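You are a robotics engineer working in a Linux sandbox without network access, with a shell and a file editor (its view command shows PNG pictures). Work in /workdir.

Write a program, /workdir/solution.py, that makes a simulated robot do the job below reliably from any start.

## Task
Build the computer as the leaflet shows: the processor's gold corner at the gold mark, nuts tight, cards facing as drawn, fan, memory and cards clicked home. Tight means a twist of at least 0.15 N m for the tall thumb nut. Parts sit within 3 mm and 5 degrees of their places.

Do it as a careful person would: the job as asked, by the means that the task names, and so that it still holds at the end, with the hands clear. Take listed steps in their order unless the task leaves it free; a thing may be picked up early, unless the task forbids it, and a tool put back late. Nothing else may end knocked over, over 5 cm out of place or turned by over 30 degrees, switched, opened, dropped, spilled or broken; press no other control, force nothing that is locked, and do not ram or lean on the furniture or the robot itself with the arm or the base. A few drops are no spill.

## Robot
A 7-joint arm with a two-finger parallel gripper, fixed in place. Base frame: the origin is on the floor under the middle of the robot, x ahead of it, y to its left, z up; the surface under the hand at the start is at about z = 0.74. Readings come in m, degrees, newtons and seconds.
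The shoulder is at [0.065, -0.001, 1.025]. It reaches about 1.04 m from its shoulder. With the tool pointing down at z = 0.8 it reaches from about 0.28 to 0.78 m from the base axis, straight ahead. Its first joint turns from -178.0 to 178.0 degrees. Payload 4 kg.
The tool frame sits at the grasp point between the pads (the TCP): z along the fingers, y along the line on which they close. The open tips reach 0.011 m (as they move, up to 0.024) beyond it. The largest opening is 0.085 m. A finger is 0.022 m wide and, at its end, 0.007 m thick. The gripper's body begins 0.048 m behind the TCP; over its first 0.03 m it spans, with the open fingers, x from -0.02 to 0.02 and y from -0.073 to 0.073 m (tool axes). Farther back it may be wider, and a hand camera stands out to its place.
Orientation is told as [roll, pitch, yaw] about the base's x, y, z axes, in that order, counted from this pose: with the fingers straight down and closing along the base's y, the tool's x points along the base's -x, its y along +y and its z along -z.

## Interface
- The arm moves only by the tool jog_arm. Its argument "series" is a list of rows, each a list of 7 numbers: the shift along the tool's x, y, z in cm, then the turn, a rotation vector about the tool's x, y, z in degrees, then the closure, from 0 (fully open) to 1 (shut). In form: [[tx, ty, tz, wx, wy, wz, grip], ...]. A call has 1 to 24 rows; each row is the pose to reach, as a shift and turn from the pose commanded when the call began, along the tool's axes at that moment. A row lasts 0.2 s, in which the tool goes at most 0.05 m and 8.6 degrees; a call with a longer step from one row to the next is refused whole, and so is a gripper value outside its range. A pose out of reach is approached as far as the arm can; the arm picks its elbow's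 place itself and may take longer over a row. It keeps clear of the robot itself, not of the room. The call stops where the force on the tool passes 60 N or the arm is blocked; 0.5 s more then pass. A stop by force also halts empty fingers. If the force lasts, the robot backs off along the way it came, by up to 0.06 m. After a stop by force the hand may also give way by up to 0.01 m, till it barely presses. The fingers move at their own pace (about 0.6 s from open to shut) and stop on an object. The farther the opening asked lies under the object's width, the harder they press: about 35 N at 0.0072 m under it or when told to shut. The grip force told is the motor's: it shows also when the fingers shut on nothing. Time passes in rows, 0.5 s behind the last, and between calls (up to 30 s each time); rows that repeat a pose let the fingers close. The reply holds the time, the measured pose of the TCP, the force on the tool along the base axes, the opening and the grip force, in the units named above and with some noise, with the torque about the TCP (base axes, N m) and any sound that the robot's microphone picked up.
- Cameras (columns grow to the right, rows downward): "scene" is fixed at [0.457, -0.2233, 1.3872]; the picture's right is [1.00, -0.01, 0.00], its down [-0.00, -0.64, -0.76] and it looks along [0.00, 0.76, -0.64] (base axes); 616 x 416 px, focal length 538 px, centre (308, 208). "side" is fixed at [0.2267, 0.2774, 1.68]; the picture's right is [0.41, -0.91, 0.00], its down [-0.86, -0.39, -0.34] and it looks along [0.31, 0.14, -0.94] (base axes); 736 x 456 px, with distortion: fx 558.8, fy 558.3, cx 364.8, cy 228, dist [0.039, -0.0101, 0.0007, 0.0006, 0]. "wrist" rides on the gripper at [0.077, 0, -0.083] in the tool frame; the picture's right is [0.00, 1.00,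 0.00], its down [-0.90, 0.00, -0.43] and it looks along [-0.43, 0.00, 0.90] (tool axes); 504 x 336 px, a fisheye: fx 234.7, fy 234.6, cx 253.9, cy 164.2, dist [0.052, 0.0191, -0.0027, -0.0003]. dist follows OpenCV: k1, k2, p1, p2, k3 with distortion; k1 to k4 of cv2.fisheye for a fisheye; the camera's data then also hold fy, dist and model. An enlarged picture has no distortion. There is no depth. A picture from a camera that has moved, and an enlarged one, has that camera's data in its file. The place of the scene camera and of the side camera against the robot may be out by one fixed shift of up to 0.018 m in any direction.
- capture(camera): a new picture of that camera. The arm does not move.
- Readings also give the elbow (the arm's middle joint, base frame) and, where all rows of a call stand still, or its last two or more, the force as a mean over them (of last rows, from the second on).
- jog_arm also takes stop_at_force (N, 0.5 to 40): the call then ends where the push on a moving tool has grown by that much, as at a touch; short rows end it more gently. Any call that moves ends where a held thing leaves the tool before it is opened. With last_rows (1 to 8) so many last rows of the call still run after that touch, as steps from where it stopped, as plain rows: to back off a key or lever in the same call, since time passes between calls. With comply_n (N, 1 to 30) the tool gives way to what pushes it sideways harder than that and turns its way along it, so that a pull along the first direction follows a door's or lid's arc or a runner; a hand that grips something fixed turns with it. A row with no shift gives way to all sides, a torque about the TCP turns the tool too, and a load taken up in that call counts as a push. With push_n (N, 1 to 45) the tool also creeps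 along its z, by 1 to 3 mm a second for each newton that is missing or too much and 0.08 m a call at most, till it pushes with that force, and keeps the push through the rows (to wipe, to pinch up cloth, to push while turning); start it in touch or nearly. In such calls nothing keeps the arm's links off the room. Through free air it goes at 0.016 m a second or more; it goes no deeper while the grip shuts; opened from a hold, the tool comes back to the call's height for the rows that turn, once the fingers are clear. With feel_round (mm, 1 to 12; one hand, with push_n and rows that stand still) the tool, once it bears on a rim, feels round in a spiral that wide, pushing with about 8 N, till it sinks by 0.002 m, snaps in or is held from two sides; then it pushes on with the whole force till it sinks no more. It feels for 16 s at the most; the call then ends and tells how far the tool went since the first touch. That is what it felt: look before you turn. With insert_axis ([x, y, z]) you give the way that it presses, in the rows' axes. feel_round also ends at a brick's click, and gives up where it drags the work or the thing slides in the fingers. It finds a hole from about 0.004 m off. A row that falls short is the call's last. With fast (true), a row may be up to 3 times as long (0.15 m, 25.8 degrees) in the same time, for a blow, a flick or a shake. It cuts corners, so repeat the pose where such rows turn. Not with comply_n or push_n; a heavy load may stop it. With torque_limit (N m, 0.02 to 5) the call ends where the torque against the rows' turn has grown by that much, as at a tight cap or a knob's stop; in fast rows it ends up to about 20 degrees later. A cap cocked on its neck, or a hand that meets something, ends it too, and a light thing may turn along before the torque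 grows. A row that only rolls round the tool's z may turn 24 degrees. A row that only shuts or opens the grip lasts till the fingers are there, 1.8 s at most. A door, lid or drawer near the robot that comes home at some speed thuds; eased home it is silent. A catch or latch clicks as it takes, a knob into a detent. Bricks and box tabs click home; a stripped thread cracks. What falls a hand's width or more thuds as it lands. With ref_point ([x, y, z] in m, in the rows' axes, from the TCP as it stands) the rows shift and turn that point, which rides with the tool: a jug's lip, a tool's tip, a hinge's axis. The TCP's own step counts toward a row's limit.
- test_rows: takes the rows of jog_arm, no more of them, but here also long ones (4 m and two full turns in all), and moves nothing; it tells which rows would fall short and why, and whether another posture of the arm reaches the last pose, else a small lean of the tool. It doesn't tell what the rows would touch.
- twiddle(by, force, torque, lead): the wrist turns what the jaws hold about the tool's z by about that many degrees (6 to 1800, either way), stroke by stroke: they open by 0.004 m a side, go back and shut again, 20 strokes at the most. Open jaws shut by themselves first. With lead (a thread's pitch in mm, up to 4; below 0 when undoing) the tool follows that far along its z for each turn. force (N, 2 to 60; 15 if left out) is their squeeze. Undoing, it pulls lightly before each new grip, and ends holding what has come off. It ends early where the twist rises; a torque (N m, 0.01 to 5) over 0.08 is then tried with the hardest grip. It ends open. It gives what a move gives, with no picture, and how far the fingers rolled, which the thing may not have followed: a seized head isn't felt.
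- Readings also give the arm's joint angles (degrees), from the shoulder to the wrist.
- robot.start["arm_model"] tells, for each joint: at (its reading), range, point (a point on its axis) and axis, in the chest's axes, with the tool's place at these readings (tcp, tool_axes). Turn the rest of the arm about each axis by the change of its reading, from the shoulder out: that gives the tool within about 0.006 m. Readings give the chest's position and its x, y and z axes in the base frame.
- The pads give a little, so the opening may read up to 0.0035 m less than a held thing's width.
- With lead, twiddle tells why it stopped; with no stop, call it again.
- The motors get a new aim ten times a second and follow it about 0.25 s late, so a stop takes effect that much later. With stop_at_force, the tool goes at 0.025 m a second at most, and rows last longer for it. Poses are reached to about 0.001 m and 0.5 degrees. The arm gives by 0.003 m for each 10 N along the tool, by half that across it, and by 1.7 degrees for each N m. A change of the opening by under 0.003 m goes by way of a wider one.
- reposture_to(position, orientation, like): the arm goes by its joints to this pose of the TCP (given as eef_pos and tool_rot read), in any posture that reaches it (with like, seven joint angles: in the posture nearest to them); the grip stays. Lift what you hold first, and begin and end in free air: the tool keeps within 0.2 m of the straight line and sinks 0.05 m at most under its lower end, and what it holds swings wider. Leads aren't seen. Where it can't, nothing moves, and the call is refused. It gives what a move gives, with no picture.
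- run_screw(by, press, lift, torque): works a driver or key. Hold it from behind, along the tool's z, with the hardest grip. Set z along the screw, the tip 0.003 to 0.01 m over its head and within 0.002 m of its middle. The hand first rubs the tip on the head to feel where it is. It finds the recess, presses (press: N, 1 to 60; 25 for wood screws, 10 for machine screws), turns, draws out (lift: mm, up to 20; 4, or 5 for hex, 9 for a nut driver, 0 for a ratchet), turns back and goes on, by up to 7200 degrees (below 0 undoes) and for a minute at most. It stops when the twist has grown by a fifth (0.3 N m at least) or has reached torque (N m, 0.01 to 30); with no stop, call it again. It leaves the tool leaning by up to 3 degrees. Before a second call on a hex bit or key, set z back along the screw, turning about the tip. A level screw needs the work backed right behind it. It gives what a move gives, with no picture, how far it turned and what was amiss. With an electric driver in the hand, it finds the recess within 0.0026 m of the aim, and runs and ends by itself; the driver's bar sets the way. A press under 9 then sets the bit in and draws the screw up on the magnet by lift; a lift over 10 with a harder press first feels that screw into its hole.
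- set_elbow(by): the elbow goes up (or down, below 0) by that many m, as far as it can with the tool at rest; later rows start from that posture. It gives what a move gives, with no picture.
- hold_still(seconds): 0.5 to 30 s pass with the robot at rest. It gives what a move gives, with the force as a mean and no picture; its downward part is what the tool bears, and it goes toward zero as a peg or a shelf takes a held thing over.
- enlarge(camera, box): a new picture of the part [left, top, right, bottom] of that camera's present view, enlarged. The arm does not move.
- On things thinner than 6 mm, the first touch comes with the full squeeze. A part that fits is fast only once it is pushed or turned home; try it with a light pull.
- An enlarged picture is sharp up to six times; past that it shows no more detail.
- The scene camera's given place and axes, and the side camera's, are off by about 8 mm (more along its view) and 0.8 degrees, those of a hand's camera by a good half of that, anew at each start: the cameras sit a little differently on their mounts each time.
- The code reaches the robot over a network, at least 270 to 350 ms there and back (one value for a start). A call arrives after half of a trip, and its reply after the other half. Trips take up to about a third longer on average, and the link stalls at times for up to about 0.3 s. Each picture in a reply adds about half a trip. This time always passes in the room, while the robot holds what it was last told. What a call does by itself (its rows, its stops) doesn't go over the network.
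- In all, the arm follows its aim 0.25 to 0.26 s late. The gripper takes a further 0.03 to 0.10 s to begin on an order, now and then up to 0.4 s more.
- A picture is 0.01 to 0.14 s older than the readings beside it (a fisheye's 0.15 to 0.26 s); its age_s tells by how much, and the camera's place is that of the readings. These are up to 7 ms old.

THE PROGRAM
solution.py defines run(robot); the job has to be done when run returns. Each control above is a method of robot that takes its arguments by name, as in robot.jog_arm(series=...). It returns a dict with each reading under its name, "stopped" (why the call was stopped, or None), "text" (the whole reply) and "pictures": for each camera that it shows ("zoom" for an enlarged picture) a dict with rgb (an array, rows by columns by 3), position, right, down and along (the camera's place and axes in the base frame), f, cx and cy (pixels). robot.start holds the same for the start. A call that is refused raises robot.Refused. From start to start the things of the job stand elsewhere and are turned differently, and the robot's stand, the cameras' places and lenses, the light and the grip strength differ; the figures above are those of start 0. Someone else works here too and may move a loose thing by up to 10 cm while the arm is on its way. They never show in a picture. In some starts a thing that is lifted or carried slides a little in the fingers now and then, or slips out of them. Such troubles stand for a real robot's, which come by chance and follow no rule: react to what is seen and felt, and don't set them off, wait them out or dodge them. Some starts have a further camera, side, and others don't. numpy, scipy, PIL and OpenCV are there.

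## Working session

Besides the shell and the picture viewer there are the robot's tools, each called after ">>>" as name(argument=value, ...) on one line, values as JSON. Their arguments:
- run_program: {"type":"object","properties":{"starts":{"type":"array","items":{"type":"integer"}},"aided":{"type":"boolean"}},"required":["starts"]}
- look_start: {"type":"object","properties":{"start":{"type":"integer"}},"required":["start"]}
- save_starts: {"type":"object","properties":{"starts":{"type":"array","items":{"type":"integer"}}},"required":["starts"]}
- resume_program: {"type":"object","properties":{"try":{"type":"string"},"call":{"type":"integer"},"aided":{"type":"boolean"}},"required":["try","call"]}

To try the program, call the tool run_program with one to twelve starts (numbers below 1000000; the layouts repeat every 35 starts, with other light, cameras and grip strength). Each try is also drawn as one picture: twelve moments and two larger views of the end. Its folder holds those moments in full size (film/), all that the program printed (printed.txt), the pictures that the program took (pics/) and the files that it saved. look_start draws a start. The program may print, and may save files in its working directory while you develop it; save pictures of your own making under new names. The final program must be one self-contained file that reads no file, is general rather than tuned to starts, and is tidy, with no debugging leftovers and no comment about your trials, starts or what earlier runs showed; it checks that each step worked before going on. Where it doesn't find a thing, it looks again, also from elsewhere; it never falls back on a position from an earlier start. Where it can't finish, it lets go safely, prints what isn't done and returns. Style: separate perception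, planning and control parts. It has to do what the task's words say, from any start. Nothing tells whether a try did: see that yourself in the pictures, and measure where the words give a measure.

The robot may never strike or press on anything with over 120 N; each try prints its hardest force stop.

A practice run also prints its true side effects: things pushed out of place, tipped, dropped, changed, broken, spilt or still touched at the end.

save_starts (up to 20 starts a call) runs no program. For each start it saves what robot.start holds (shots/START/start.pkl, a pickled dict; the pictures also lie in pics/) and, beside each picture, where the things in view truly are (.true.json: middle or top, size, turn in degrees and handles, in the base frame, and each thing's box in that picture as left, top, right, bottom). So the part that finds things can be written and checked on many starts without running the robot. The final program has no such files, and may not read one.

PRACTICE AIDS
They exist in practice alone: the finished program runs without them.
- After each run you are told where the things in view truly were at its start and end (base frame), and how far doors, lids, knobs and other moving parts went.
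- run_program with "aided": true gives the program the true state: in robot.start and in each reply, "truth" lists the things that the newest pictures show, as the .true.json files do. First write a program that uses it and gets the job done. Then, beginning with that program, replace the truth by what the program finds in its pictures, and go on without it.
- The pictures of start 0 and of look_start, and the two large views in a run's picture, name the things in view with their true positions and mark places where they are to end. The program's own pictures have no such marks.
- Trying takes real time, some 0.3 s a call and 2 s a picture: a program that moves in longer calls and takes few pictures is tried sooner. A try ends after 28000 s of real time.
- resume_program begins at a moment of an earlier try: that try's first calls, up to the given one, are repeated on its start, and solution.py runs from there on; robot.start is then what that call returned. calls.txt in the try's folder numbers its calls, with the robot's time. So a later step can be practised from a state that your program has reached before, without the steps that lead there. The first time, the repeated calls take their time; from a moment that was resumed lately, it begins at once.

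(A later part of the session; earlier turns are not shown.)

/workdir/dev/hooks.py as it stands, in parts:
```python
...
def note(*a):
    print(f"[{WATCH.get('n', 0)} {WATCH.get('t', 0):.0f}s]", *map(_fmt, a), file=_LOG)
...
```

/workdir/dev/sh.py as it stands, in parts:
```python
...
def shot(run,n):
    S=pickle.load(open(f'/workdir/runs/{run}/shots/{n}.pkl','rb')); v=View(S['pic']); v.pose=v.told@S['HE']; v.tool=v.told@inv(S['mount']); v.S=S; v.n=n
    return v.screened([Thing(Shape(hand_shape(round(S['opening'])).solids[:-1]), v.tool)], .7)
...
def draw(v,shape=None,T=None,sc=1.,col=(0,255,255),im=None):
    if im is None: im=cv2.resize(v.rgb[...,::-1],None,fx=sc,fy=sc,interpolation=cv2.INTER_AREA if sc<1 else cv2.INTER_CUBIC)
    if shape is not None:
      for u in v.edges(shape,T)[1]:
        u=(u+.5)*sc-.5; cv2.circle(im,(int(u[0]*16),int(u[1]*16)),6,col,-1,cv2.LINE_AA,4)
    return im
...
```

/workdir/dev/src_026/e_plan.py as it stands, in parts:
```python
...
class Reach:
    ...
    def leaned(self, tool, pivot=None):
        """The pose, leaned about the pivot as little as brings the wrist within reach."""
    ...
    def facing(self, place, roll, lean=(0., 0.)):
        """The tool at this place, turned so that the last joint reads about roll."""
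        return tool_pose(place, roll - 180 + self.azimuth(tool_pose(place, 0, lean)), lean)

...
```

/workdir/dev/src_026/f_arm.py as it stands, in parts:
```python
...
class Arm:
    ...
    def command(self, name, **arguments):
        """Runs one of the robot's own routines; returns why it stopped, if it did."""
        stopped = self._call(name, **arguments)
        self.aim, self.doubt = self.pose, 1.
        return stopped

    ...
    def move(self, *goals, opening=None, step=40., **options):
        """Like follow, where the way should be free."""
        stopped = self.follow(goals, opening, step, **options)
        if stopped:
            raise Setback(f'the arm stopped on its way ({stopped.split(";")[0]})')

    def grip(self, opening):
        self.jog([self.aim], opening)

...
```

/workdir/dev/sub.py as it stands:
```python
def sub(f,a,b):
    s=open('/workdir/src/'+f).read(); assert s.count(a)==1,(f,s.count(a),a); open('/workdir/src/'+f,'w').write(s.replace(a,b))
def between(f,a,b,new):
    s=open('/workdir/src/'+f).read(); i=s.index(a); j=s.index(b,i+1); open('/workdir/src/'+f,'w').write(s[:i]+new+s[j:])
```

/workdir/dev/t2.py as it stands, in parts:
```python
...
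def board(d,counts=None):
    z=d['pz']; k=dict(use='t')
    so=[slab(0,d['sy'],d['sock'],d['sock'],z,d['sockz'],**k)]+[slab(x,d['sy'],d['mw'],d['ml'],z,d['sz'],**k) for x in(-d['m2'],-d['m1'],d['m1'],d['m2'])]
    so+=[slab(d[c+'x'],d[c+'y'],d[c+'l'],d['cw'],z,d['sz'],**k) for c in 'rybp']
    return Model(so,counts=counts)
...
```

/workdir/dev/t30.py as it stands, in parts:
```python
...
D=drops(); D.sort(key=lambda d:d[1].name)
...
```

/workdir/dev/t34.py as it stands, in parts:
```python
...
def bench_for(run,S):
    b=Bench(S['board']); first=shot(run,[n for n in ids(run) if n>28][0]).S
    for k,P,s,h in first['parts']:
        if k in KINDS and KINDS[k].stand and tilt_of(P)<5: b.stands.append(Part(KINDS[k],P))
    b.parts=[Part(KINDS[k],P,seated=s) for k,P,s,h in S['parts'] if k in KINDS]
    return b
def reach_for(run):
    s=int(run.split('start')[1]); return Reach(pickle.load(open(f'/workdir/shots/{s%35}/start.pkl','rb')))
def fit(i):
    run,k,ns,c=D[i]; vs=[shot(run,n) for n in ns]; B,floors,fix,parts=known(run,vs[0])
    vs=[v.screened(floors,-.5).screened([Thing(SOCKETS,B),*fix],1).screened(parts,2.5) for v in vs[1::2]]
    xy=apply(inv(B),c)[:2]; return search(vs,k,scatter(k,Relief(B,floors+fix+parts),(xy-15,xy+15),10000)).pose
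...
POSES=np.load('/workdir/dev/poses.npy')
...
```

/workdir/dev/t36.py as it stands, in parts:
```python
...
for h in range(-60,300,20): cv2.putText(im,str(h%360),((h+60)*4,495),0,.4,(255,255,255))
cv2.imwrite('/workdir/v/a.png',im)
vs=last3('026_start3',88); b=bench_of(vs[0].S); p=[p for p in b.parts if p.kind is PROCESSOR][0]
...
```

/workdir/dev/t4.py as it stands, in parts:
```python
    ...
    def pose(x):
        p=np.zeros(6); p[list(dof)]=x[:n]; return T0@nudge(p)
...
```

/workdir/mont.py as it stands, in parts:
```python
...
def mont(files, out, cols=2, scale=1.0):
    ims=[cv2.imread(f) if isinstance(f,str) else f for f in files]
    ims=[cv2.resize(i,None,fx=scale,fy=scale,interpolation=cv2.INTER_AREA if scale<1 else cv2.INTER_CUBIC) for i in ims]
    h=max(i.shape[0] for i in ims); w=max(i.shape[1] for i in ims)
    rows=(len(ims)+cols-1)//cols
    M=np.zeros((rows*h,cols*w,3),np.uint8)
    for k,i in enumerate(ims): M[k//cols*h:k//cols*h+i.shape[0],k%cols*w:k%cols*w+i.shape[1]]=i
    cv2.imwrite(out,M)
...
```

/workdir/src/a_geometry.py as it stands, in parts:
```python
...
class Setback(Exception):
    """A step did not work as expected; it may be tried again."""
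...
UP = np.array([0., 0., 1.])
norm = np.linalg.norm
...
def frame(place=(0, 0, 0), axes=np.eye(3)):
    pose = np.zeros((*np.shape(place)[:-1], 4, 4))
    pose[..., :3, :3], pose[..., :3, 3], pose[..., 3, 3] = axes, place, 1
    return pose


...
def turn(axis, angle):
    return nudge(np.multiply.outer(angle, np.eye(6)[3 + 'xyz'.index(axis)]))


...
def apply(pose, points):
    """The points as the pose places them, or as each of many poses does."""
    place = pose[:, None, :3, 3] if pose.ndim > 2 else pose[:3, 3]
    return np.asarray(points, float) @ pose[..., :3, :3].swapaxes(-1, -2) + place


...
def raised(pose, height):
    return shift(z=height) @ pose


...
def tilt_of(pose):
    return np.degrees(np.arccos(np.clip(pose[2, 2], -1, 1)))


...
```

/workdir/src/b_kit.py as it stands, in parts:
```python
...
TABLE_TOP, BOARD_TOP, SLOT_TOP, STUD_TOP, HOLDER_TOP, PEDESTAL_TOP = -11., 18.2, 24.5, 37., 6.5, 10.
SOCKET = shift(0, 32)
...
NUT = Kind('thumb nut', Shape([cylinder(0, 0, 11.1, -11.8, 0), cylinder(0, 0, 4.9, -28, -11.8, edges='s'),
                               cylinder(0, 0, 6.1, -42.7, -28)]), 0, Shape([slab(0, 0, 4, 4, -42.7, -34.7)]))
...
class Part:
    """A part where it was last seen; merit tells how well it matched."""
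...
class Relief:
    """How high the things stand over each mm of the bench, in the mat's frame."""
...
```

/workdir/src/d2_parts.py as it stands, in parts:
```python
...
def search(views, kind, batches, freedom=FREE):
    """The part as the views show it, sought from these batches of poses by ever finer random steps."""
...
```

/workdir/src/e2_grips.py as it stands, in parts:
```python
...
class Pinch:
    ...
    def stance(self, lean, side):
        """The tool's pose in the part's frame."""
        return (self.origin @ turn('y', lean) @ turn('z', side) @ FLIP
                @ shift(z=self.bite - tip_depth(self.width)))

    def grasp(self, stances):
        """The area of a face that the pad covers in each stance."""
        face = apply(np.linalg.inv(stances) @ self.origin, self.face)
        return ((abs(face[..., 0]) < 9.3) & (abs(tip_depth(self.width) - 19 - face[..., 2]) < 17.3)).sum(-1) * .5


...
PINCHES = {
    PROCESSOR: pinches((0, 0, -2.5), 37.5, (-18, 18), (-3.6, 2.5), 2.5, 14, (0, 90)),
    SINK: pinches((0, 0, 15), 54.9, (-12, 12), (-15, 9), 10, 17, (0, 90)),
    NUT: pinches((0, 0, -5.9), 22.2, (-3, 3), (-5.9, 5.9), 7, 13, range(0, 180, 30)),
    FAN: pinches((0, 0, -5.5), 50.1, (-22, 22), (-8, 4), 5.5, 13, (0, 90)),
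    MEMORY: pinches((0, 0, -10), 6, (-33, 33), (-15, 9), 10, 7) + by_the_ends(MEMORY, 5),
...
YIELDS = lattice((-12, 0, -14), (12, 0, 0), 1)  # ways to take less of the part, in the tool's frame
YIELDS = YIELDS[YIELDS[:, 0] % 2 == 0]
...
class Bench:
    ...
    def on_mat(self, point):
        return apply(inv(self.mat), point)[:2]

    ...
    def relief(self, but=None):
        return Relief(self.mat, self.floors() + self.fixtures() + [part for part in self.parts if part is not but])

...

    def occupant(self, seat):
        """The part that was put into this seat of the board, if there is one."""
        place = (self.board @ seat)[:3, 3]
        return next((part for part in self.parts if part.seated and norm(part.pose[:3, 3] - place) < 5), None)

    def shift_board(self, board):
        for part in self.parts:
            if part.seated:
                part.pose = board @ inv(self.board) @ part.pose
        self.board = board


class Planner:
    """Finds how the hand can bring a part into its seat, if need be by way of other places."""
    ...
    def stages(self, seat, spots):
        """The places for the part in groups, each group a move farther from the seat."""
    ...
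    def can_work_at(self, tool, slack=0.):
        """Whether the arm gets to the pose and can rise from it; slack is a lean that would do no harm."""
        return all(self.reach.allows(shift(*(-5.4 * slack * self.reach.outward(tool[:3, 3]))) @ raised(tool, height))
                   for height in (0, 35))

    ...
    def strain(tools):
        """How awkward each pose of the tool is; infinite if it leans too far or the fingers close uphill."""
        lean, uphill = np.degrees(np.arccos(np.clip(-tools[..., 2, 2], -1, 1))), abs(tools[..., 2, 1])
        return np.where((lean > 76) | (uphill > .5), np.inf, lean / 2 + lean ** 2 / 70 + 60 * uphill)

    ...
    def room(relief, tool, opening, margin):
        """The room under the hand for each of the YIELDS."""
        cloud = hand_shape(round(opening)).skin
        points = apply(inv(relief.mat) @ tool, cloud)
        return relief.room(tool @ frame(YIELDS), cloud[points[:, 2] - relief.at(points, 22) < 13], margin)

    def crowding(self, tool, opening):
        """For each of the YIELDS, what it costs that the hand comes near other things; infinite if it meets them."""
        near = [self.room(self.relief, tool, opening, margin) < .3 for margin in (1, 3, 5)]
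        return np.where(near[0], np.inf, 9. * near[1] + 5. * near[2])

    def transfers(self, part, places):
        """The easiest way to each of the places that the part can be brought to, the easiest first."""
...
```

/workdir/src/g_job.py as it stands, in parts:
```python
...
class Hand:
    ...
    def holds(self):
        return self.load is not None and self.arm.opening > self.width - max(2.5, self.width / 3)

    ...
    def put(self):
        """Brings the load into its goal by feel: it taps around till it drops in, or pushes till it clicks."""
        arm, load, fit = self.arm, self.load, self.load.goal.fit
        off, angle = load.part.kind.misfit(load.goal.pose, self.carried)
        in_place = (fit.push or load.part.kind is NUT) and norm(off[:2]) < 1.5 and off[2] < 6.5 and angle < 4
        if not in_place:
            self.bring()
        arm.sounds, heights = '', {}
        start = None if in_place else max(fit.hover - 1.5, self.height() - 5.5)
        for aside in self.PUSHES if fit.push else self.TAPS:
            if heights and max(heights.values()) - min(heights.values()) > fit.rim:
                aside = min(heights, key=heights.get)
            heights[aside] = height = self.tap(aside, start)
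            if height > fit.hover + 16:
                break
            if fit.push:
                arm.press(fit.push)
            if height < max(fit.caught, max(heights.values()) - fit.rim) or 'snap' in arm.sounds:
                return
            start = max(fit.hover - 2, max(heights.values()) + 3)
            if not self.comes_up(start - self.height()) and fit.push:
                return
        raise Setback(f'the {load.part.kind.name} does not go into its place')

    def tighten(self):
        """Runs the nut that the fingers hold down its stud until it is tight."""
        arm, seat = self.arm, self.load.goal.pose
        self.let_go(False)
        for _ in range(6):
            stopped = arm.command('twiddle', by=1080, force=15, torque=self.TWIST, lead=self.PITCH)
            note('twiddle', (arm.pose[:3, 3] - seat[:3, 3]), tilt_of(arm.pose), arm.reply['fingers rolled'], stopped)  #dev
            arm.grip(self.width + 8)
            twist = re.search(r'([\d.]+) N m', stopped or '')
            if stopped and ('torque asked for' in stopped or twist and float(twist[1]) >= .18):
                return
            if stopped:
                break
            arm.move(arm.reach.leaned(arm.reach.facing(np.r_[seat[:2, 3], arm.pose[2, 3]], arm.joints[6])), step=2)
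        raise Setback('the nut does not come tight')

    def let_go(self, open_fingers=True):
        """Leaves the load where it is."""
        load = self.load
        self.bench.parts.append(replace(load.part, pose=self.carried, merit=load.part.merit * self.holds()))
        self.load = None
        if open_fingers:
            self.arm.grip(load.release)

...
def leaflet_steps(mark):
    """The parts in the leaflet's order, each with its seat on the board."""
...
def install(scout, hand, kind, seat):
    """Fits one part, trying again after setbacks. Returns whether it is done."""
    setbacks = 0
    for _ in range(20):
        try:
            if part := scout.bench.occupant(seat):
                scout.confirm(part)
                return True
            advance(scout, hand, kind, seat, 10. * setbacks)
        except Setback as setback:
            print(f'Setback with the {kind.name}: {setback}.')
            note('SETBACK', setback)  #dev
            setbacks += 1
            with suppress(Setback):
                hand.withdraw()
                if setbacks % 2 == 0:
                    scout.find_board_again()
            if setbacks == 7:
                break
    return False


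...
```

>>> run_program(starts=[4,1,2,3], aided=true)

```text
start 4: the program ran to its end; ended at 2537 s after 881 calls; force stops 0; side effects: none; picture: runs/027_start4/film.png
truly, at the start (base frame, m): main board middle [0.449, 0.442, 0.769], turned -45.0 degrees; processor middle [0.29, 0.389, 0.764], turned -41.0 degrees; heat sink middle [0.212, 0.488, 0.766], turned -48.0 degrees; tall thumb nut middle [0.215, 0.593, 0.772], turned 160.0 degrees; tall thumb nut middle [0.326, 0.557, 0.772], turned 34.0 degrees; tall thumb nut middle [0.336, 0.645, 0.772], turned -121.0 degrees; tall thumb nut middle [0.404, 0.613, 0.772], turned -140.0 degrees; orange fan middle [0.351, 0.323, 0.758], turned -40.0 degrees; memory module middle [0.597, 0.386, 0.767], turned -45.0 degrees; memory module middle [0.624, 0.359, 0.767], turned -45.0 degrees; memory module middle [0.65, 0.333, 0.767], turned -45.0 degrees; memory module middle [0.676, 0.307, 0.767], turned -45.0 degrees; red graphics card middle [0.567, 0.283, 0.78], turned -45.0 degrees; blue flash drive middle [0.498, 0.181, 0.773], turned -45.0 degrees; yellow sound card middle [0.519, 0.248, 0.774], turned -45.0 degrees; purple radio card middle [0.437, 0.239, 0.77], turned -45.0 degrees
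truly, at the end (base frame, m): main board middle [0.448, 0.442, 0.769], turned -45.0 degrees; processor middle [0.471, 0.464, 0.774], turned -45.0 degrees; heat sink middle [0.212, 0.488, 0.766], turned -48.0 degrees; tall thumb nut middle [0.215, 0.593, 0.772], turned 160.0 degrees; tall thumb nut middle [0.42, 0.465, 0.802], turned 34.0 degrees; tall thumb nut middle [0.336, 0.645, 0.772], turned -121.0 degrees; tall thumb nut middle [0.404, 0.612, 0.772], turned -140.0 degrees; orange fan middle [0.349, 0.323, 0.758], turned -39.0 degrees; memory module middle [0.597, 0.385, 0.767], turned -45.0 degrees; memory module middle [0.623, 0.359, 0.767], turned -45.0 degrees; memory module middle [0.649, 0.333, 0.767], turned -45.0 degrees; memory module middle [0.676, 0.307, 0.767], turned -45.0 degrees; red graphics card middle [0.567, 0.283, 0.78], turned -45.0 degrees; blue flash drive middle [0.498, 0.18, 0.773], turned -45.0 degrees; yellow sound card middle [0.519, 0.247, 0.774], turned -45.0 degrees; purple radio card middle [0.437, 0.239, 0.77], turned -45.0 degrees
Setback with the fan: the fan does not go into its place.
Setback with the fan: the fan does not go into its place.
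Setback with the fan: the fan does not go into its place.
Setback with the fan: the fan does not go into its place.
Setback with the fan: the fan does not go into its place.
Setback with the fan: the fan does not go into its place.
Setback with the fan: the fan does not go into its place.
time 2536.4 calls 881 cpu 117
The computer is built.

start 1: the program ran to its end; ended at 486 s after 214 calls; force stops 0; side effects: none; picture: runs/027_start1/film.png
truly, at the start (base frame, m): main board middle [0.484, 0.336, 0.769], turned -45.0 degrees; processor middle [0.325, 0.283, 0.764], turned -41.0 degrees; heat sink middle [0.2, 0.497, 0.762], turned 115.0 degrees; tall thumb nut middle [0.332, 0.48, 0.772], turned 150.0 degrees; tall thumb nut middle [0.351, 0.399, 0.772], turned -146.0 degrees; tall thumb nut middle [0.406, 0.535, 0.772], turned 57.0 degrees; tall thumb nut middle [0.4, 0.45, 0.772], turned 13.0 degrees; orange fan middle [0.387, 0.217, 0.758], turned -40.0 degrees; memory module middle [0.633, 0.279, 0.767], turned -45.0 degrees; memory module middle [0.659, 0.253, 0.767], turned -45.0 degrees; memory module middle [0.685, 0.227, 0.767], turned -45.0 degrees; memory module middle [0.711, 0.201, 0.767], turned -45.0 degrees; red graphics card middle [0.603, 0.177, 0.78], turned -45.0 degrees; blue flash drive middle [0.534, 0.074, 0.773], turned -45.0 degrees; yellow sound card middle [0.554, 0.141, 0.774], turned -45.0 degrees; purple radio card middle [0.472, 0.133, 0.77], turned -45.0 degrees
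truly, at the end (base frame, m): main board middle [0.484, 0.336, 0.769], turned -45.0 degrees; processor middle [0.325, 0.283, 0.764], turned -41.0 degrees; heat sink middle [0.2, 0.497, 0.762], turned 115.0 degrees; tall thumb nut middle [0.332, 0.48, 0.772], turned 150.0 degrees; tall thumb nut middle [0.351, 0.399, 0.772], turned -146.0 degrees; tall thumb nut middle [0.406, 0.534, 0.772], turned 57.0 degrees; tall thumb nut middle [0.4, 0.45, 0.772], turned 13.0 degrees; orange fan middle [0.387, 0.217, 0.758], turned -40.0 degrees; memory module middle [0.46, 0.405, 0.786], turned -45.0 degrees; memory module middle [0.444, 0.422, 0.786], turned -45.0 degrees; memory module middle [0.554, 0.312, 0.786], turned -45.0 degrees; memory module middle [0.571, 0.295, 0.786], turned -45.0 degrees; red graphics card middle [0.429, 0.329, 0.799], turned -45.0 degrees; blue flash drive middle [0.534, 0.074, 0.773], turned -45.0 degrees; yellow sound card middle [0.554, 0.141, 0.774], turned -45.0 degrees; purple radio card middle [0.472, 0.133, 0.77], turned -45.0 degrees
time 485.7 calls 214 cpu 106
The computer is built.

start 2: the program ran to its end; ended at 404 s after 180 calls; force stops 0; side effects: none; picture: runs/027_start2/film.png
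truly, at the start (base frame, m): main board middle [0.484, 0.407, 0.769], turned -45.0 degrees; processor middle [0.325, 0.354, 0.764], turned -41.0 degrees; heat sink middle [0.262, 0.658, 0.761], turned -95.0 degrees; tall thumb nut middle [0.286, 0.541, 0.772], turned -45.0 degrees; tall thumb nut middle [0.329, 0.499, 0.772], turned -45.0 degrees; tall thumb nut middle [0.372, 0.595, 0.772], turned 160.0 degrees; tall thumb nut middle [0.393, 0.518, 0.772], turned -58.0 degrees; orange fan middle [0.387, 0.288, 0.758], turned -40.0 degrees; memory module middle [0.633, 0.35, 0.767], turned -45.0 degrees; memory module middle [0.659, 0.324, 0.767], turned -45.0 degrees; memory module middle [0.685, 0.298, 0.767], turned -45.0 degrees; memory module middle [0.711, 0.272, 0.767], turned -45.0 degrees; red graphics card middle [0.603, 0.248, 0.78], turned -45.0 degrees; blue flash drive middle [0.534, 0.145, 0.773], turned -45.0 degrees; yellow sound card middle [0.554, 0.212, 0.774], turned -45.0 degrees; purple radio card middle [0.472, 0.204, 0.77], turned -45.0 degrees
truly, at the end (base frame, m): main board middle [0.484, 0.407, 0.769], turned -45.0 degrees; processor middle [0.325, 0.354, 0.764], turned -41.0 degrees; heat sink middle [0.262, 0.658, 0.761], turned -95.0 degrees; tall thumb nut middle [0.286, 0.541, 0.772], turned -45.0 degrees; tall thumb nut middle [0.329, 0.499, 0.772], turned -45.0 degrees; tall thumb nut middle [0.372, 0.595, 0.772], turned 160.0 degrees; tall thumb nut middle [0.393, 0.518, 0.772], turned -58.0 degrees; orange fan middle [0.387, 0.288, 0.758], turned -40.0 degrees; memory module middle [0.633, 0.35, 0.767], turned -45.0 degrees; memory module middle [0.659, 0.324, 0.767], turned -45.0 degrees; memory module middle [0.685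, 0.298, 0.767], turned -45.0 degrees; memory module middle [0.711, 0.272, 0.767], turned -45.0 degrees; red graphics card middle [0.429, 0.4, 0.798], turned -45.0 degrees; blue flash drive middle [0.504, 0.333, 0.791], turned -45.0 degrees; yellow sound card middle [0.396, 0.389, 0.792], turned -45.0 degrees; purple radio card middle [0.479, 0.307, 0.788], turned -45.0 degrees
time 403.8 calls 180 cpu 107
The computer is built.

start 3: the program ran to its end; ended at 735 s after 172 calls; force stops 0; side effects: none; picture: runs/027_start3/film.png
truly, at the start (base frame, m): main board middle [0.419, 0.395, 0.769], turned -46.0 degrees; processor middle [0.26, 0.344, 0.764], turned -42.0 degrees; heat sink middle [0.183, 0.443, 0.766], turned -49.0 degrees; tall thumb nut middle [0.097, 0.608, 0.749], turned 35.0 degrees; tall thumb nut middle [0.253, 0.515, 0.772], turned -61.0 degrees; tall thumb nut middle [0.238, 0.598, 0.772], turned -125.0 degrees; tall thumb nut middle [0.299, 0.583, 0.772], turned -35.0 degrees; orange fan middle [0.32, 0.277, 0.758], turned -41.0 degrees; memory module middle [0.567, 0.337, 0.767], turned -46.0 degrees; memory module middle [0.593, 0.311, 0.767], turned -46.0 degrees; memory module middle [0.619, 0.284, 0.767], turned -46.0 degrees; memory module middle [0.645, 0.258, 0.767], turned -46.0 degrees; red graphics card middle [0.536, 0.235, 0.78], turned -46.0 degrees; blue flash drive middle [0.466, 0.133, 0.773], turned -46.0 degrees; yellow sound card middle [0.487, 0.2, 0.774], turned -46.0 degrees; purple radio card middle [0.405, 0.192, 0.77], turned -46.0 degrees
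truly, at the end (base frame, m): main board middle [0.419, 0.395, 0.769], turned -45.0 degrees; processor middle [0.26, 0.344, 0.764], turned -42.0 degrees; heat sink middle [0.442, 0.418, 0.793], turned -46.0 degrees; tall thumb nut middle [0.391, 0.418, 0.802], turned -136.0 degrees; tall thumb nut middle [0.493, 0.417, 0.802], turned -90.0 degrees; tall thumb nut middle [0.238, 0.598, 0.772], turned -125.0 degrees; tall thumb nut middle [0.299, 0.583, 0.772], turned -35.0 degrees; orange fan middle [0.32, 0.277, 0.758], turned -41.0 degrees; memory module middle [0.567, 0.337, 0.767], turned -46.0 degrees; memory module middle [0.593, 0.311, 0.767], turned -46.0 degrees; memory module middle [0.619, 0.284, 0.767], turned -46.0 degrees; memory module middle [0.645, 0.258, 0.767], turned -46.0 degrees; red graphics card middle [0.536, 0.235, 0.78], turned -46.0 degrees; blue flash drive middle [0.466, 0.133, 0.773], turned -46.0 degrees; yellow sound card middle [0.487, 0.2, 0.774], turned -46.0 degrees; purple radio card middle [0.405, 0.192, 0.77], turned -46.0 degrees
time 734.2 calls 172 cpu 102
The computer is built.
```

```bash
cd /workdir; sort -n /tmp/mem.log | tail -1; cd dev && python - <<'E'
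from sub import *
between('e2_grips.py',"    def occupant(","    def shift_board(",'''    def occupant(self, kind, seat):
        """The part of this kind that was put into this seat of the board, if there is one."""
        return next((part for part in self.parts if part.seated and part.kind is kind
                     and norm((part.pose - self.board @ seat)[:3, 3]) < 5), None)

''')
sub('g_job.py',"occupant(seat)","occupant(kind, seat)")
E
cd ..; sed -n '/==/,$p' runs/027_start1/log.txt | cut -c1-150 | sed -n '1,22p;70,100p'; echo; sed -n '/== thumb/,$p' runs/027_start3/log.txt | cut -c1-150 | head -40
```

```text
1186
[46 90s] == memory module
[52 133s] measure memory module 0.69 [ 0.  -0.2 -0.1] 0.42 1.41
[52 133s]   true off [-0.4  0.3  0.6] tilt 0.00 0
[52 133s] plan 0 lean 0.00 0.00 to [-66.  32.] 0.00 area 337.50
[55 143s] hover [ 0.4  0.1 -0. ] 0.85 0.85
[57 148s] grip [-0.3  0.4  0.6 -0.1  0.1  0. ] [-0.2  0.5  0.4 -0.2  0.2  0. ] 5.80 42.20 [-0.   0.1  0.1]
[62 157s]   in hand memory [ 0.2  0.4 -0.2] tilt 0 0.32
[62 157s] board [ 0.3  0.  -0. ] 0.99
[64 164s] tap [0 0] [-0.7  0.   4.8  0.2 -0.1  0.1] [-0.5  0.  -0.7]
[65 168s]   heard snap
[65 168s] pressed [-2.4 -2.  28.1]
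[66 169s]   ease [ 5.2  4.9 14.2]
[67 171s]   ease [5.  3.5 5.1]
[68 172s]   ease [1.5 1.2 2.7]
[69 174s]   ease [1.6 2.  2.5]
[70 175s]   ease [1.4 1.  2.6]
[71 177s]   ease [ 0.2 -0.1  1.1]
[80 195s] board [-0.5 -0.2 -0. ] 0.89
[80 195s] confirm memory module [-0.4  0.2  0.4] 0.67 0.71
[80 195s] == memory module
[86 208s] measure memory module 0.73 [-0.1 -0.2 -0.1] 0.08 1.38
[86 208s]   true off [-0.3  0.1  0.6] tilt 0.00 0
[169 391s]   ease [2.8 0.8 6.7]
[170 392s]   ease [2.4 0.9 2.4]
[171 394s]   ease [1.9 0.8 2.3]
[172 395s]   ease [ 0.5 -0.3  0.7]
[181 413s] board [-0.3 -0.5 -0.1] 0.90
[181 413s] confirm memory module [ 0.4 -0.   0.4] 1.59 0.72
[181 413s] == red graphics card
[187 425s] measure red graphics card 0.79 [-0.  -0.1 -0.4] 0.05 1.10
[187 425s]   true off [-0.5  0.2  0.9] tilt 0.00 0
[187 425s] plan 0 lean 0.00 0.00 to [-33.9 -38.4] 0.00 area 472.50
[190 436s] hover [ 0.4 -0.1  0. ] 0.94 0.84
[192 443s] grip [ 0.1  0.7 -0.4  0.2 -0.2  0.2] [-0.4  0.7 -0.4  0.2 -0.2  0.2] 12.80 44.10 [-0.4  0.3  0.1]
[197 452s]   in hand red gr [ 0.2 -0.2  0.2] tilt 0 0.22
[197 452s] board [0.  0.2 0.1] 0.98
[199 458s] tap [0 0] [-0.3  0.   4.7 -0.   0.2  0.1] [ 0.  -0.6 -0.9]
[200 462s]   heard snap
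[200 462s] pressed [-2.2 -0.9 24.1]
[201 464s]   ease [4.3 3.2 7.8]
[202 465s]   ease [2.9 1.7 1.1]
[203 467s]   ease [0.  0.5 2.7]
[204 468s]   ease [2.4 1.  0.3]
[205 470s]   ease [0.5 0.7 0.1]
[214 486s] board [-0.2 -0.2 -0.2] 0.96
[214 486s] confirm red graphics card [ 0.1  0.1 -0.3] 0.31 0.83

[74 185s] == thumb nut
[80 199s] measure thumb nut 0.51 [ 0.3 -0.2 -0.7] 79.61 -22.99
[80 199s]   true off [-0.7  0.6  0.1] tilt 79.61 80
[86 213s] spots [array([-232. , -125.8]), array([-190. , -125.8]), array([-162. ,  -96.4])]
[86 213s] plan 0 lean 39.61 40.00 to [-162.   -96.4] 0.00 area 82.00
[90 225s] hover [-0.   0.3 -0.3] 0.73 0.52
[92 231s] grip [-0.5 -0.7 -0.7  0.   0.1 -0. ] [-0.1 -0.8 -1.  -0.2 -0.3 -0.2] 21.20 32.50 [-0.2  0.1  0.1]
[98 250s] tap [0 0] [-0.4 -0.1 -0.6 -0.  -0.2  0. ] [ 0.9 -0.2 -0.6]
[107 269s] measure thumb nut 0.81 [0.2 1.  0.6] 0.05 0.61
[107 269s]   true off [-0.4  0.6  0. ] tilt 0.00 0
[107 269s] plan 4 lean 0.00 0.00 to [-35.9  -4.2] 0.00 area 85.00
[110 277s] hover [ 0.1 -0.  -0. ] 0.83 0.87
[112 282s] grip [-0.6  0.2 -0.3  0.   0.1 -0. ] [-0.4  0.1 -0.6  0.   0.1 -0. ] 21.90 32.50 [-0.   0.1  0.2]
[117 291s]   in hand tall t [ 0.4  0.2 -0.8] tilt 1 0.14
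[117 291s] board [ 0.   0.2 -0. ] 1.00
[119 298s] tap [0 0] [ 0.  -0.1  5.   0.   0.1  0.1] [1.3 0.6 0.2]
[120 358s] twiddle [-0.1 -0.3 15.8] 179.15 940.00 None
[123 431s] twiddle [ 0.5 -0.4 15. ] 179.59 930.00 None
[126 479s] twiddle [-0.  -0.7 14.7] 179.78 336.00 the twist at the wrist rose to the torque asked for
[135 495s] board [-0.2 -0.3  0.1] 0.92
[135 495s] confirm thumb nut [-0.   0.   0.1] 0.23 0.65
[135 495s] == thumb nut
[141 508s] measure thumb nut 0.79 [ 0.  -0.1 -0. ] 0.23 -0.03
[141 508s]   true off [-0.7  0.1  0. ] tilt 0.00 0
[141 508s] plan 3 lean 0.00 0.00 to [35.9 67.7] 0.00 area 85.00
[144 516s] hover [ 0.2  0.1 -0. ] 0.83 0.80
[146 521s] grip [-0.1 -0.1  0.2 -0.  -0.3 -0.2] [-0.1 -0.3  0.3 -0.3  0.1 -0.2] 21.60 32.10 [ 0.1  0.  -0.3]
[151 530s]   in hand tall t [ 0.4 -0.2 -0.5] tilt 1 0.22
[151 530s] board [0.  0.2 0.1] 1.00
[153 537s] tap [0 0] [0.6 0.9 6.9 0.1 0.2 0.2] [-0.2  0.1 -0.2]
[156 544s] tap [1.4 0. ] [ 0.3 -0.4  4.8 -0.1 -0.1 -0.2] [ 0.3  0.4 -0.1]
[157 604s] twiddle [ 0.2 -0.7 14.1] 179.50 900.00 None
[160 676s] twiddle [ 0.4 -0.7 13.6] 179.50 920.00 None
[163 718s] twiddle [ 0.4 -1.  13.8] 179.86 355.00 the twist at the wrist rose to the torque asked for
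[172 734s] board [ 0.  -0.2 -0. ] 0.99
[172 734s] confirm thumb nut [ 0.   0.  -0.1] 0.03 0.77
```

```bash
cd /workdir && grep -hE "confirm|hover|\] board" runs/027_start[123]/log.txt | cut -d']' -f2- | sort | cut -c1-100 | awk 'NR%1==0' | head -70; sed -n '/== fan/,$p' runs/027_start4/log.txt | cut -c1-150 | head -24
```

```text
 board [ 0.   0.2 -0. ] 1.00
 board [ 0.  -0.2 -0. ] 0.99
 board [ 0.  -0.3 -0. ] 0.92
 board [ 0.1  0.  -0. ] 0.90
 board [ 0.1 -0.1  0.1] 1.00
 board [ 0.1 -0.2 -0.1] 0.99
 board [ 0.2 -0.  -0.2] 0.90
 board [ 0.3  0.  -0. ] 0.99
 board [ 0.4 -0.   0.1] 0.78
 board [-0.  -0.3  0. ] 0.99
 board [-0.1  0.   0. ] 0.87
 board [-0.1  0.2 -0. ] 0.94
 board [-0.1 -0.   0.1] 0.96
 board [-0.2 -0.1 -0. ] 0.94
 board [-0.2 -0.2 -0.2] 0.96
 board [-0.2 -0.3  0.1] 0.92
 board [-0.3 -0.5 -0.1] 0.90
 board [-0.5 -0.2 -0. ] 0.89
 board [0.  0.  0.1] 0.84
 board [0.  0.2 0.1] 0.98
 board [0.  0.2 0.1] 1.00
 board [0.1 0.1 0. ] 0.88
 board [0.1 0.3 0.1] 0.97
 board [0.2 0.1 0.1] 1.00
 confirm blue flash drive [ 0.4  0.1 -0.6] 0.19 0.78
 confirm heat sink [-0.7  0.3  0.3] 0.22 0.67
 confirm memory module [ 0.4 -0.   0.4] 1.59 0.72
 confirm memory module [ 0.4 -0.1  0.7] 1.10 0.77
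 confirm memory module [-0.1 -0.2 -0.2] 1.66 0.68
 confirm memory module [-0.4  0.2  0.4] 0.67 0.71
 confirm purple radio card [ 0.3  0.5 -0.2] 0.42 0.61
 confirm red graphics card [ 0.1  0.1 -0.3] 0.31 0.83
 confirm red graphics card [-0.4  0.2 -0.2] 0.43 0.82
 confirm thumb nut [ 0.   0.  -0.1] 0.03 0.77
 confirm thumb nut [-0.   0.   0.1] 0.23 0.65
 confirm yellow sound card [ 0.4 -0.3 -0.5] 0.17 0.74
 hover [ 0.1 -0.  -0. ] 0.83 0.87
 hover [ 0.1 -0.1  0. ] 0.95 0.84
 hover [ 0.2  0.1 -0. ] 0.83 0.80
 hover [ 0.2  0.2 -0. ] 0.81 0.85
 hover [ 0.3 -0.1  0. ] 0.82 0.85
 hover [ 0.4  0.1 -0. ] 0.85 0.85
 hover [ 0.4 -0.1  0. ] 0.94 0.84
 hover [ 0.5 -0.   0. ] 0.81 0.77
 hover [-0.   0.3 -0.3] 0.73 0.52
 hover [-0.2 -0.   0. ] 0.89 0.49
 hover [-0.8 -0.2  0. ] 0.74 0.80
 hover [0. 0. 0.] 0.97 0.87
 hover [0.2 0.  0. ] 0.76 0.65
[113 449s] == fan
[119 462s] measure fan 0.63 [-0.2  0.  -0.8] 0.31 -0.83
[119 462s]   true off [0.7 0.3 0.8] tilt 0.00 0
[119 462s] plan 0 lean 0.00 0.00 to [-0.2 32.2] 0.00 area 156.00
[122 472s] hover [-0.   0.1 -0. ] 0.41 0.50
[124 478s] grip [-0.1 -0.1  0.3  0.   0.1 -0. ] [-0.   0.  -0.2  0.1  0.1 -0. ] 50.00 22.80 [-0.   0.1 -0.1]
[129 487s]   in hand orange [-0.4 -0.4  0.3] tilt 0 0.20
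[129 487s] board [-0.   0.2  0.1] 0.92
[132 497s] tap [0 0] [-0.1 -0.2 -4.3  0.1  0.2 -0.1] [-0.3  0.9 -0.8]
[133 502s] pressed [-1.3 -1.6 16.5]
[134 503s]   ease [ 1.4  2.9 14.7]
[135 504s]   ease [1.4 1.6 7. ]
[136 506s]   ease [0.8 1.  4.3]
[137 508s]   ease [0.6 0.2 3.5]
[138 509s]   ease [0.5 0.5 1.4]
[143 527s] tap [2.5 0. ] [ 2.6 -0.2 -5.3  0.1  0.2 -0.1] [ 0.5 -0.1 -1. ]
[144 532s] pressed [-1.2 -1.6 15.5]
[145 533s]   ease [ 2.2  2.  13.2]
[146 535s]   ease [1.1 1.8 7.4]
[147 536s]   ease [0.9 1.  5. ]
[148 538s]   ease [ 0.1 -0.4  3.2]
[149 539s]   ease [-0.1 -0.3  0.5]
[154 558s] tap [-2.5  0. ] [-2.5 -0.2 -5.2 -0.  -0.3 -0.1] [ 0.4 -1.1 -0.1]
[155 563s] pressed [-1.1 -1.4 16.1]
```

```bash
cd /workdir/dev && python - <<'E'
from sub import *
f='g_job.py'
between(f,"    def tighten(self):","    def let_go(",'''    def tighten(self):
        """Runs the nut that the fingers hold down its stud until it is tight."""
        arm, load = self.arm, self.load
        over_stud = raised(load.goal.pose, 2.5) @ load.pinch.stance(0, 0)
        self.let_go(False)
        for _ in range(6):
            stopped = arm.command('twiddle', by=1080, force=15, torque=self.TWIST, lead=self.PITCH)
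            note('twiddle', (arm.pose[:3, 3] - over_stud[:3, 3]), tilt_of(arm.pose), arm.reply['fingers rolled'], stopped)  #dev
            arm.grip(self.width + 8)
            twist = re.search(r'([\\d.]+) N m', stopped or '')
            if stopped and ('torque asked for' in stopped or twist and float(twist[1]) >= .18):
                return
            if stopped:
                break
            arm.move(arm.reach.leaned(arm.reach.facing(over_stud[:3, 3], arm.joints[6])), step=2)
        raise Setback('the nut does not come tight')

''')
sub(f,"if height > fit.hover + 16:","if height > fit.hover + 16 or not self.holds():")
E
cat > t39.py <<'E'
from t34 import *
ims=[]
for i in map(int,sys.argv[1:]):
    run,k,ns,c=D[i]; v=shot(run,ns[3]); im=draw(v,k.shape,POSES[i],.6); b=bench_for(run,v.S)
    cv2.putText(im,f"{i} {b.on_mat(POSES[i][:3,3]).round()} r{norm((POSES[i][:3,3]-reach_for(run).shoulder)[:2]):.0f}",(3,14),0,.5,(0,0,255),2); ims.append(im)
mont(ims,'/workdir/v/a.png',4,1)
E
sed -i 's/^if __name__==.__main__.:$/if __name__=="__main__":/' t34.py; python t39.py 2 19 20 21 22 36 40 41 42 44 47 51
```

```text
(no output)
```

View /workdir/v/a.png

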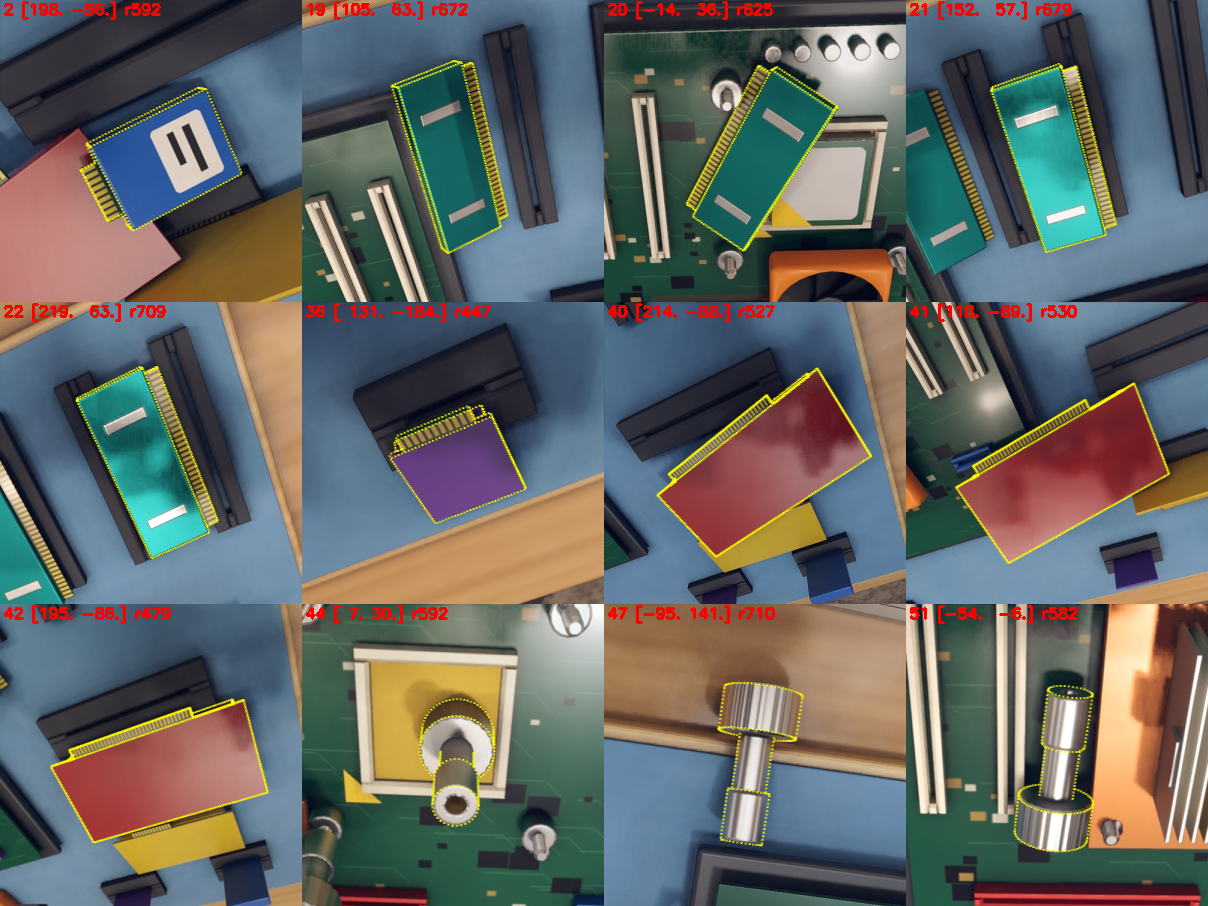

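```bash
cd /workdir/dev && cat > t40.py <<'E'
from t34 import *
def why(i):
    run,k,ns,c=D[i]; b=bench_for(run,shot(run,ns[0]).S); P=POSES[i]
    if k is NUT:
        way=np.cross(UP,P[:3,2]) if tilt_of(P)>5 else b.board[:3,1]; P=P@turn('z',np.degrees(np.arctan2(*(way@P[:3,1::-1])))-90)
    part=Part(k,P); b.parts.append(part); R=reach_for(run); pl=Planner(R,b,part); wp=Relief(b.mat,[part],pl.relief.heights)
    print(i,k.name,'tilt %.0f'%tilt_of(P),'near',[(p.kind.name[:4],int(norm(p.middle-part.middle)),int(tilt_of(p.pose))) for p in b.parts if p is not part and norm(p.middle-part.middle)<50])
    for j,pinch in enumerate(PINCHES[k]):
        out=[]
        for lean in range(-180,180,10):
            r=[]
            for side in (0,180):
                st=pinch.stance(lean,side); tool=P@st
                if pl.strain(tool)==np.inf: continue
                area=pinch.grasp(st@frame(YIELDS)); ok=area>=4
                own=pl.room(wp,tool,pinch.opening,1)>=.3; cl=pl.crowding(tool,pinch.width)<np.inf
                r.append('R' if not pl.can_work_at(tool) else 'o' if not (ok&own).any() else 'c' if not (ok&own&cl).any() else '%d'%area[ok&own&cl].max())
            if r: out.append(f"{lean}({180-tilt_of(tool):.0f}):{'/'.join(r)}")
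        if out: print('  p',j,' '.join(out))
for i in map(int,sys.argv[1:]): why(i)
E
python t40.py 2 19 20 21 22 36 40 41 42 44 47 51 | cut -c1-330
```

```text
2 blue flash drive tilt 114 near [('yell', 37, 0)]
  p 1 -180(66):o/o -170(56):o/o -160(47):o/o -150(37):c/c -140(28):66/66 -130(20):114/114 -120(14):139/139 -110(14):147/147 -100(20):117/117 -90(28):48/48 -80(37):R/R -70(46):R/R -60(56):R/R -50(66):R/R -40(75):R/R 170(76):o/o
19 memory module tilt 63 near []
  p 1 -130(67):R/R -120(57):R/R -110(47):R/R -100(37):R/R -90(27):R/R -80(17):95/95 -70(7):117/117 -60(3):115/115 -50(13):99/99 -40(23):90/90 -30(33):82/68 -20(43):40/o -10(53):c/o 0(63):o/o 10(73):o/o
20 memory module tilt 68 near [('proc', 28, 0)]
  p 1 -140(72):R/R -130(62):R/R -120(52):R/R -110(42):R/R -100(32):c/c -90(22):o/o -80(13):c/c -70(4):12/12 -60(9):18/18 -50(18):8/8 -40(28):c/c -30(38):o/o -20(48):o/o -10(58):o/o 0(68):o/o
21 memory module tilt 90 near []
  p 1 -160(70):R/R -150(60):R/R -140(50):R/R -130(40):R/R -120(30):R/R -110(20):R/R -100(10):123/123 -90(0):121/121 -80(10):123/123 -70(20):120/120 -60(30):100/98 -50(40):89/o -40(50):87/o -30(60):100/o -20(70):o/o
22 memory module tilt 85 near []
  p 1 10(75):o/o 20(65):o/110 30(55):o/84 40(45):35/75 50(35):85/85 60(25):100/100 70(15):120/120 80(5):123/123 90(5):R/R 100(15):R/R 110(25):R/R 120(35):R/R 130(45):R/R 140(55):R/R 150(65):R/R 160(75):R/R
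36 purple radio card tilt 109 near []
  p 1 -180(71):R/R 40(69):R/R 50(59):R/R 60(49):R/R 70(39):53/53 80(29):54/54 90(19):54/54 100(9):R/54 110(1):R/57 120(11):R/60 130(21):R/53 140(31):R/48 150(41):R/45 160(51):R/R 170(61):R/R
  p 2 -180(71):R/R 40(69):R/R 50(59):R/R 60(49):R/R 70(39):63/63 80(29):73/73 90(19):73/73 100(9):R/73 110(1):R/73 120(11):R/71 130(21):R/68 140(31):R/63 150(41):R/55 160(51):R/R 170(61):R/R
40 red graphics card tilt 82 near [('yell', 33, 0)]
  p 1 -180(8):c/c -170(11):c/c -160(19):c/c -150(29):c/c -140(38):c/c -130(48):c/o -120(58):c/o -110(68):c/o 110(73):R/R 120(63):R/R 130(53):R/R 140(43):R/R 150(33):o/o 160(24):c/c 170(15):c/c
41 red graphics card tilt 79 near []
  p 1 -180(19):54/54 -170(12):54/54 -160(12):56/56 -150(19):61/61 -140(27):59/59 -130(36):58/58 -120(46):65/65 -110(56):75/o -100(65):80/o -90(75):o/o 120(75):R/R 130(66):R/R 140(56):R/R 150(46):R/R 160(37):56/56 170(27):54/54
42 red graphics card tilt 81 near [('yell', 33, 0)]
  p 1 -180(9):o/o -170(14):o/o -160(22):o/o -150(31):o/o -140(41):o/o -130(51):o/o -120(60):o/o -110(70):o/o 110(70):R/R 120(60):o/o 130(51):o/o 140(41):o/o 150(31):o/o 160(22):o/o 170(14):o/o
44 thumb nut tilt 180 near []
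  p 0 -180(0):45/45 -170(10):47/47 -160(20):39/39 -150(30):35/35 -140(40):34/34 -130(50):34/o -120(60):17/o -110(70):o/o 110(70):R/R 120(60):o/o 130(50):o/o 140(40):o/o 150(30):o/o 160(20):9/9 170(10):47/47
  p 1 -180(0):8/8 -170(10):25/25 -160(20):24/24 -150(30):35/35 -140(40):34/34 -130(50):34/34 -120(60):38/o -110(70):o/o 110(70):R/R 120(60):R/R 130(50):R/R 140(40):R/R 150(30):o/o 160(20):o/o 170(10):o/o
  p 2 -180(0):14/R -170(10):o/R -160(20):o/R -150(30):o/R -140(40):o/R -130(50):o/o -120(60):o/o -110(70):o/o 110(70):R/R 120(60):R/R 130(50):R/R 140(40):R/R 150(30):R/R 160(20):32/R 170(10):25/R
  p 3 -180(0):45/R -170(10):47/R -160(20):11/R -150(30):o/R -140(40):o/R -130(50):o/R -120(60):o/R -110(70):o/R 110(70):R/R 120(60):R/R 130(50):R/R 140(40):R/R 150(30):R/R 160(20):39/R 170(10):47/R
  p 4 -180(0):45/45 -170(10):47/47 -160(20):39/39 -150(30):35/35 -140(40):o/o -130(50):o/o -120(60):o/o -110(70):o/o 110(70):R/R 120(60):R/R 130(50):R/R 140(40):R/R 150(30):R/R 160(20):39/39 170(10):47/47
  p 5 -180(0):45/45 -170(10):47/47 -160(20):39/39 -150(30):28/28 -140(40):o/o -130(50):o/o -120(60):o/o -110(70):o/o 110(70):R/R 120(60):R/R 130(50):o/34 140(40):34/34 150(30):35/35 160(20):39/39 170(10):47/47
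47 thumb nut tilt 110 near []
  p 0 -180(70):R/o -170(60):R/o -160(50):R/79 -150(40):R/86 -140(30):R/87 -130(20):R/46 -120(10):R/o -110(0):R/o -100(10):R/R -90(20):R/R -80(30):R/R -70(40):R/R -60(50):R/R -50(60):R/R -40(70):R/R
  p 1 -180(70):o/o -170(61):o/o -160(53):R/o -150(45):R/o -140(38):R/o -130(32):R/o -120(29):R/o -110(28):R/o -100(31):R/R -90(36):R/R -80(42):R/R -70(50):R/R -60(58):R/R -50(66):R/R -40(75):R/R
  p 5 -180(70):o/R 40(75):R/R 50(66):R/R 60(58):R/R 70(50):R/R 80(42):R/R 90(36):R/R 100(31):R/R 110(28):R/R 120(29):o/R 130(32):o/R 140(38):15/R 150(45):4/R 160(53):o/R 170(61):o/R
51 thumb nut tilt 82 near []
  p 0 -150(68):R/R -140(58):R/R -130(48):R/R -120(38):R/R -110(28):R/R -100(18):o/R -90(8):o/R -80(2):o/R -70(12):o/R -60(22):o/R -50(32):o/R -40(42):o/R -30(52):o/R -20(62):o/R -10(72):o/R
  p 1 -150(72):R/R -140(63):R/R -130(55):R/R -120(47):R/R -110(41):R/R -100(35):o/R -90(31):o/R -80(30):o/R -70(32):o/R -60(36):o/R -50(42):o/R -40(49):o/R -30(57):o/R -20(65):o/R -10(74):o/R
  p 5 10(74):R/o 20(65):R/o 30(57):R/o 40(49):R/o 50(42):R/o 60(36):R/o 70(32):R/o 80(30):R/o 90(31):R/o 100(35):R/o 110(41):R/R 120(47):R/R 130(55):R/R 140(63):R/R 150(72):R/R
```

```bash
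cd /workdir/dev && cat > t41.py <<'E'
from t34 import *
def setup(i):
    run,k,ns,c=D[i]; b=bench_for(run,shot(run,ns[0]).S); P=POSES[i]
    if k is NUT:
        way=np.cross(UP,P[:3,2]) if tilt_of(P)>5 else b.board[:3,1]; P=P@turn('z',np.degrees(np.arctan2(*(way@P[:3,1::-1])))-90)
    part=Part(k,P); b.parts.append(part); R=reach_for(run); return b,part,R
if __name__=='__main__':
  for i in map(int,sys.argv[1:]):
    b,part,R=setup(i); k=part.kind; pl=Planner(R,b,part); spots=[apply(b.mat,[x,y,0]) for x,y in ((-190,-130),(-200,-70),(-170,60))]
    seat=[s for kk,s in leaflet_steps(raised(SOCKET,BOARD_TOP)) if kk is k][0]
    st=pl.stages(b.board@seat,spots); print(i,R.hand,R.span,b.on_mat(R.shoulder),[len(s) for s in st],[len(list(pl.transfers(part,s))) for s in st],[(p.kind.name[:4],*b.on_mat(p.middle).round().astype(int).tolist()) for p in b.parts if b.on_mat(p.middle)[0]<-100])
E
python t41.py 19 21 22 36 41 44 47 | cut -c1-300
```

```text
19 309.5003231016084 721.2603149891468 [ -63.2 -587.3] [2, 0, 0, 24] [0, 0, 0, 0] [('thum', -198, 107), ('thum', -182, -9), ('thum', -235, -45), ('thum', -139, 60)]
21 309.5003231016084 721.2603149891468 [ -63.2 -587.3] [2, 0, 0, 24] [0, 0, 0, 0] [('thum', -198, 107), ('thum', -182, -9), ('thum', -235, -45), ('thum', -139, 60)]
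22 309.5003231016084 721.2603149891468 [ -63.2 -587.3] [2, 0, 0, 24] [0, 0, 0, 17] [('thum', -198, 107), ('thum', -182, -9), ('thum', -235, -45), ('thum', -139, 60)]
36 309.5003231016084 721.2603149891468 [ -63.2 -587.3] [1, 0, 0, 24] [0, 0, 0, 20] [('thum', -198, 107), ('thum', -182, -9), ('thum', -235, -45), ('thum', -139, 60)]
41 309.5003231016084 721.2603149891468 [ -63.2 -587.3] [1, 0, 0, 24] [0, 0, 0, 20] [('thum', -198, 107), ('thum', -182, -9), ('thum', -235, -45), ('thum', -139, 60)]
44 309.50008077543373 721.1589905264566 [  28.2 -561.4] [12, 36, 48] [0, 0, 16] [('thum', -273, -31), ('thum', -246, 39)]
47 309.50003231017604 721.1412261086718 [ -10.5 -564.8] [12, 36, 48] [0, 0, 0] [('thum', -277, 57), ('thum', -235, -45)]
```

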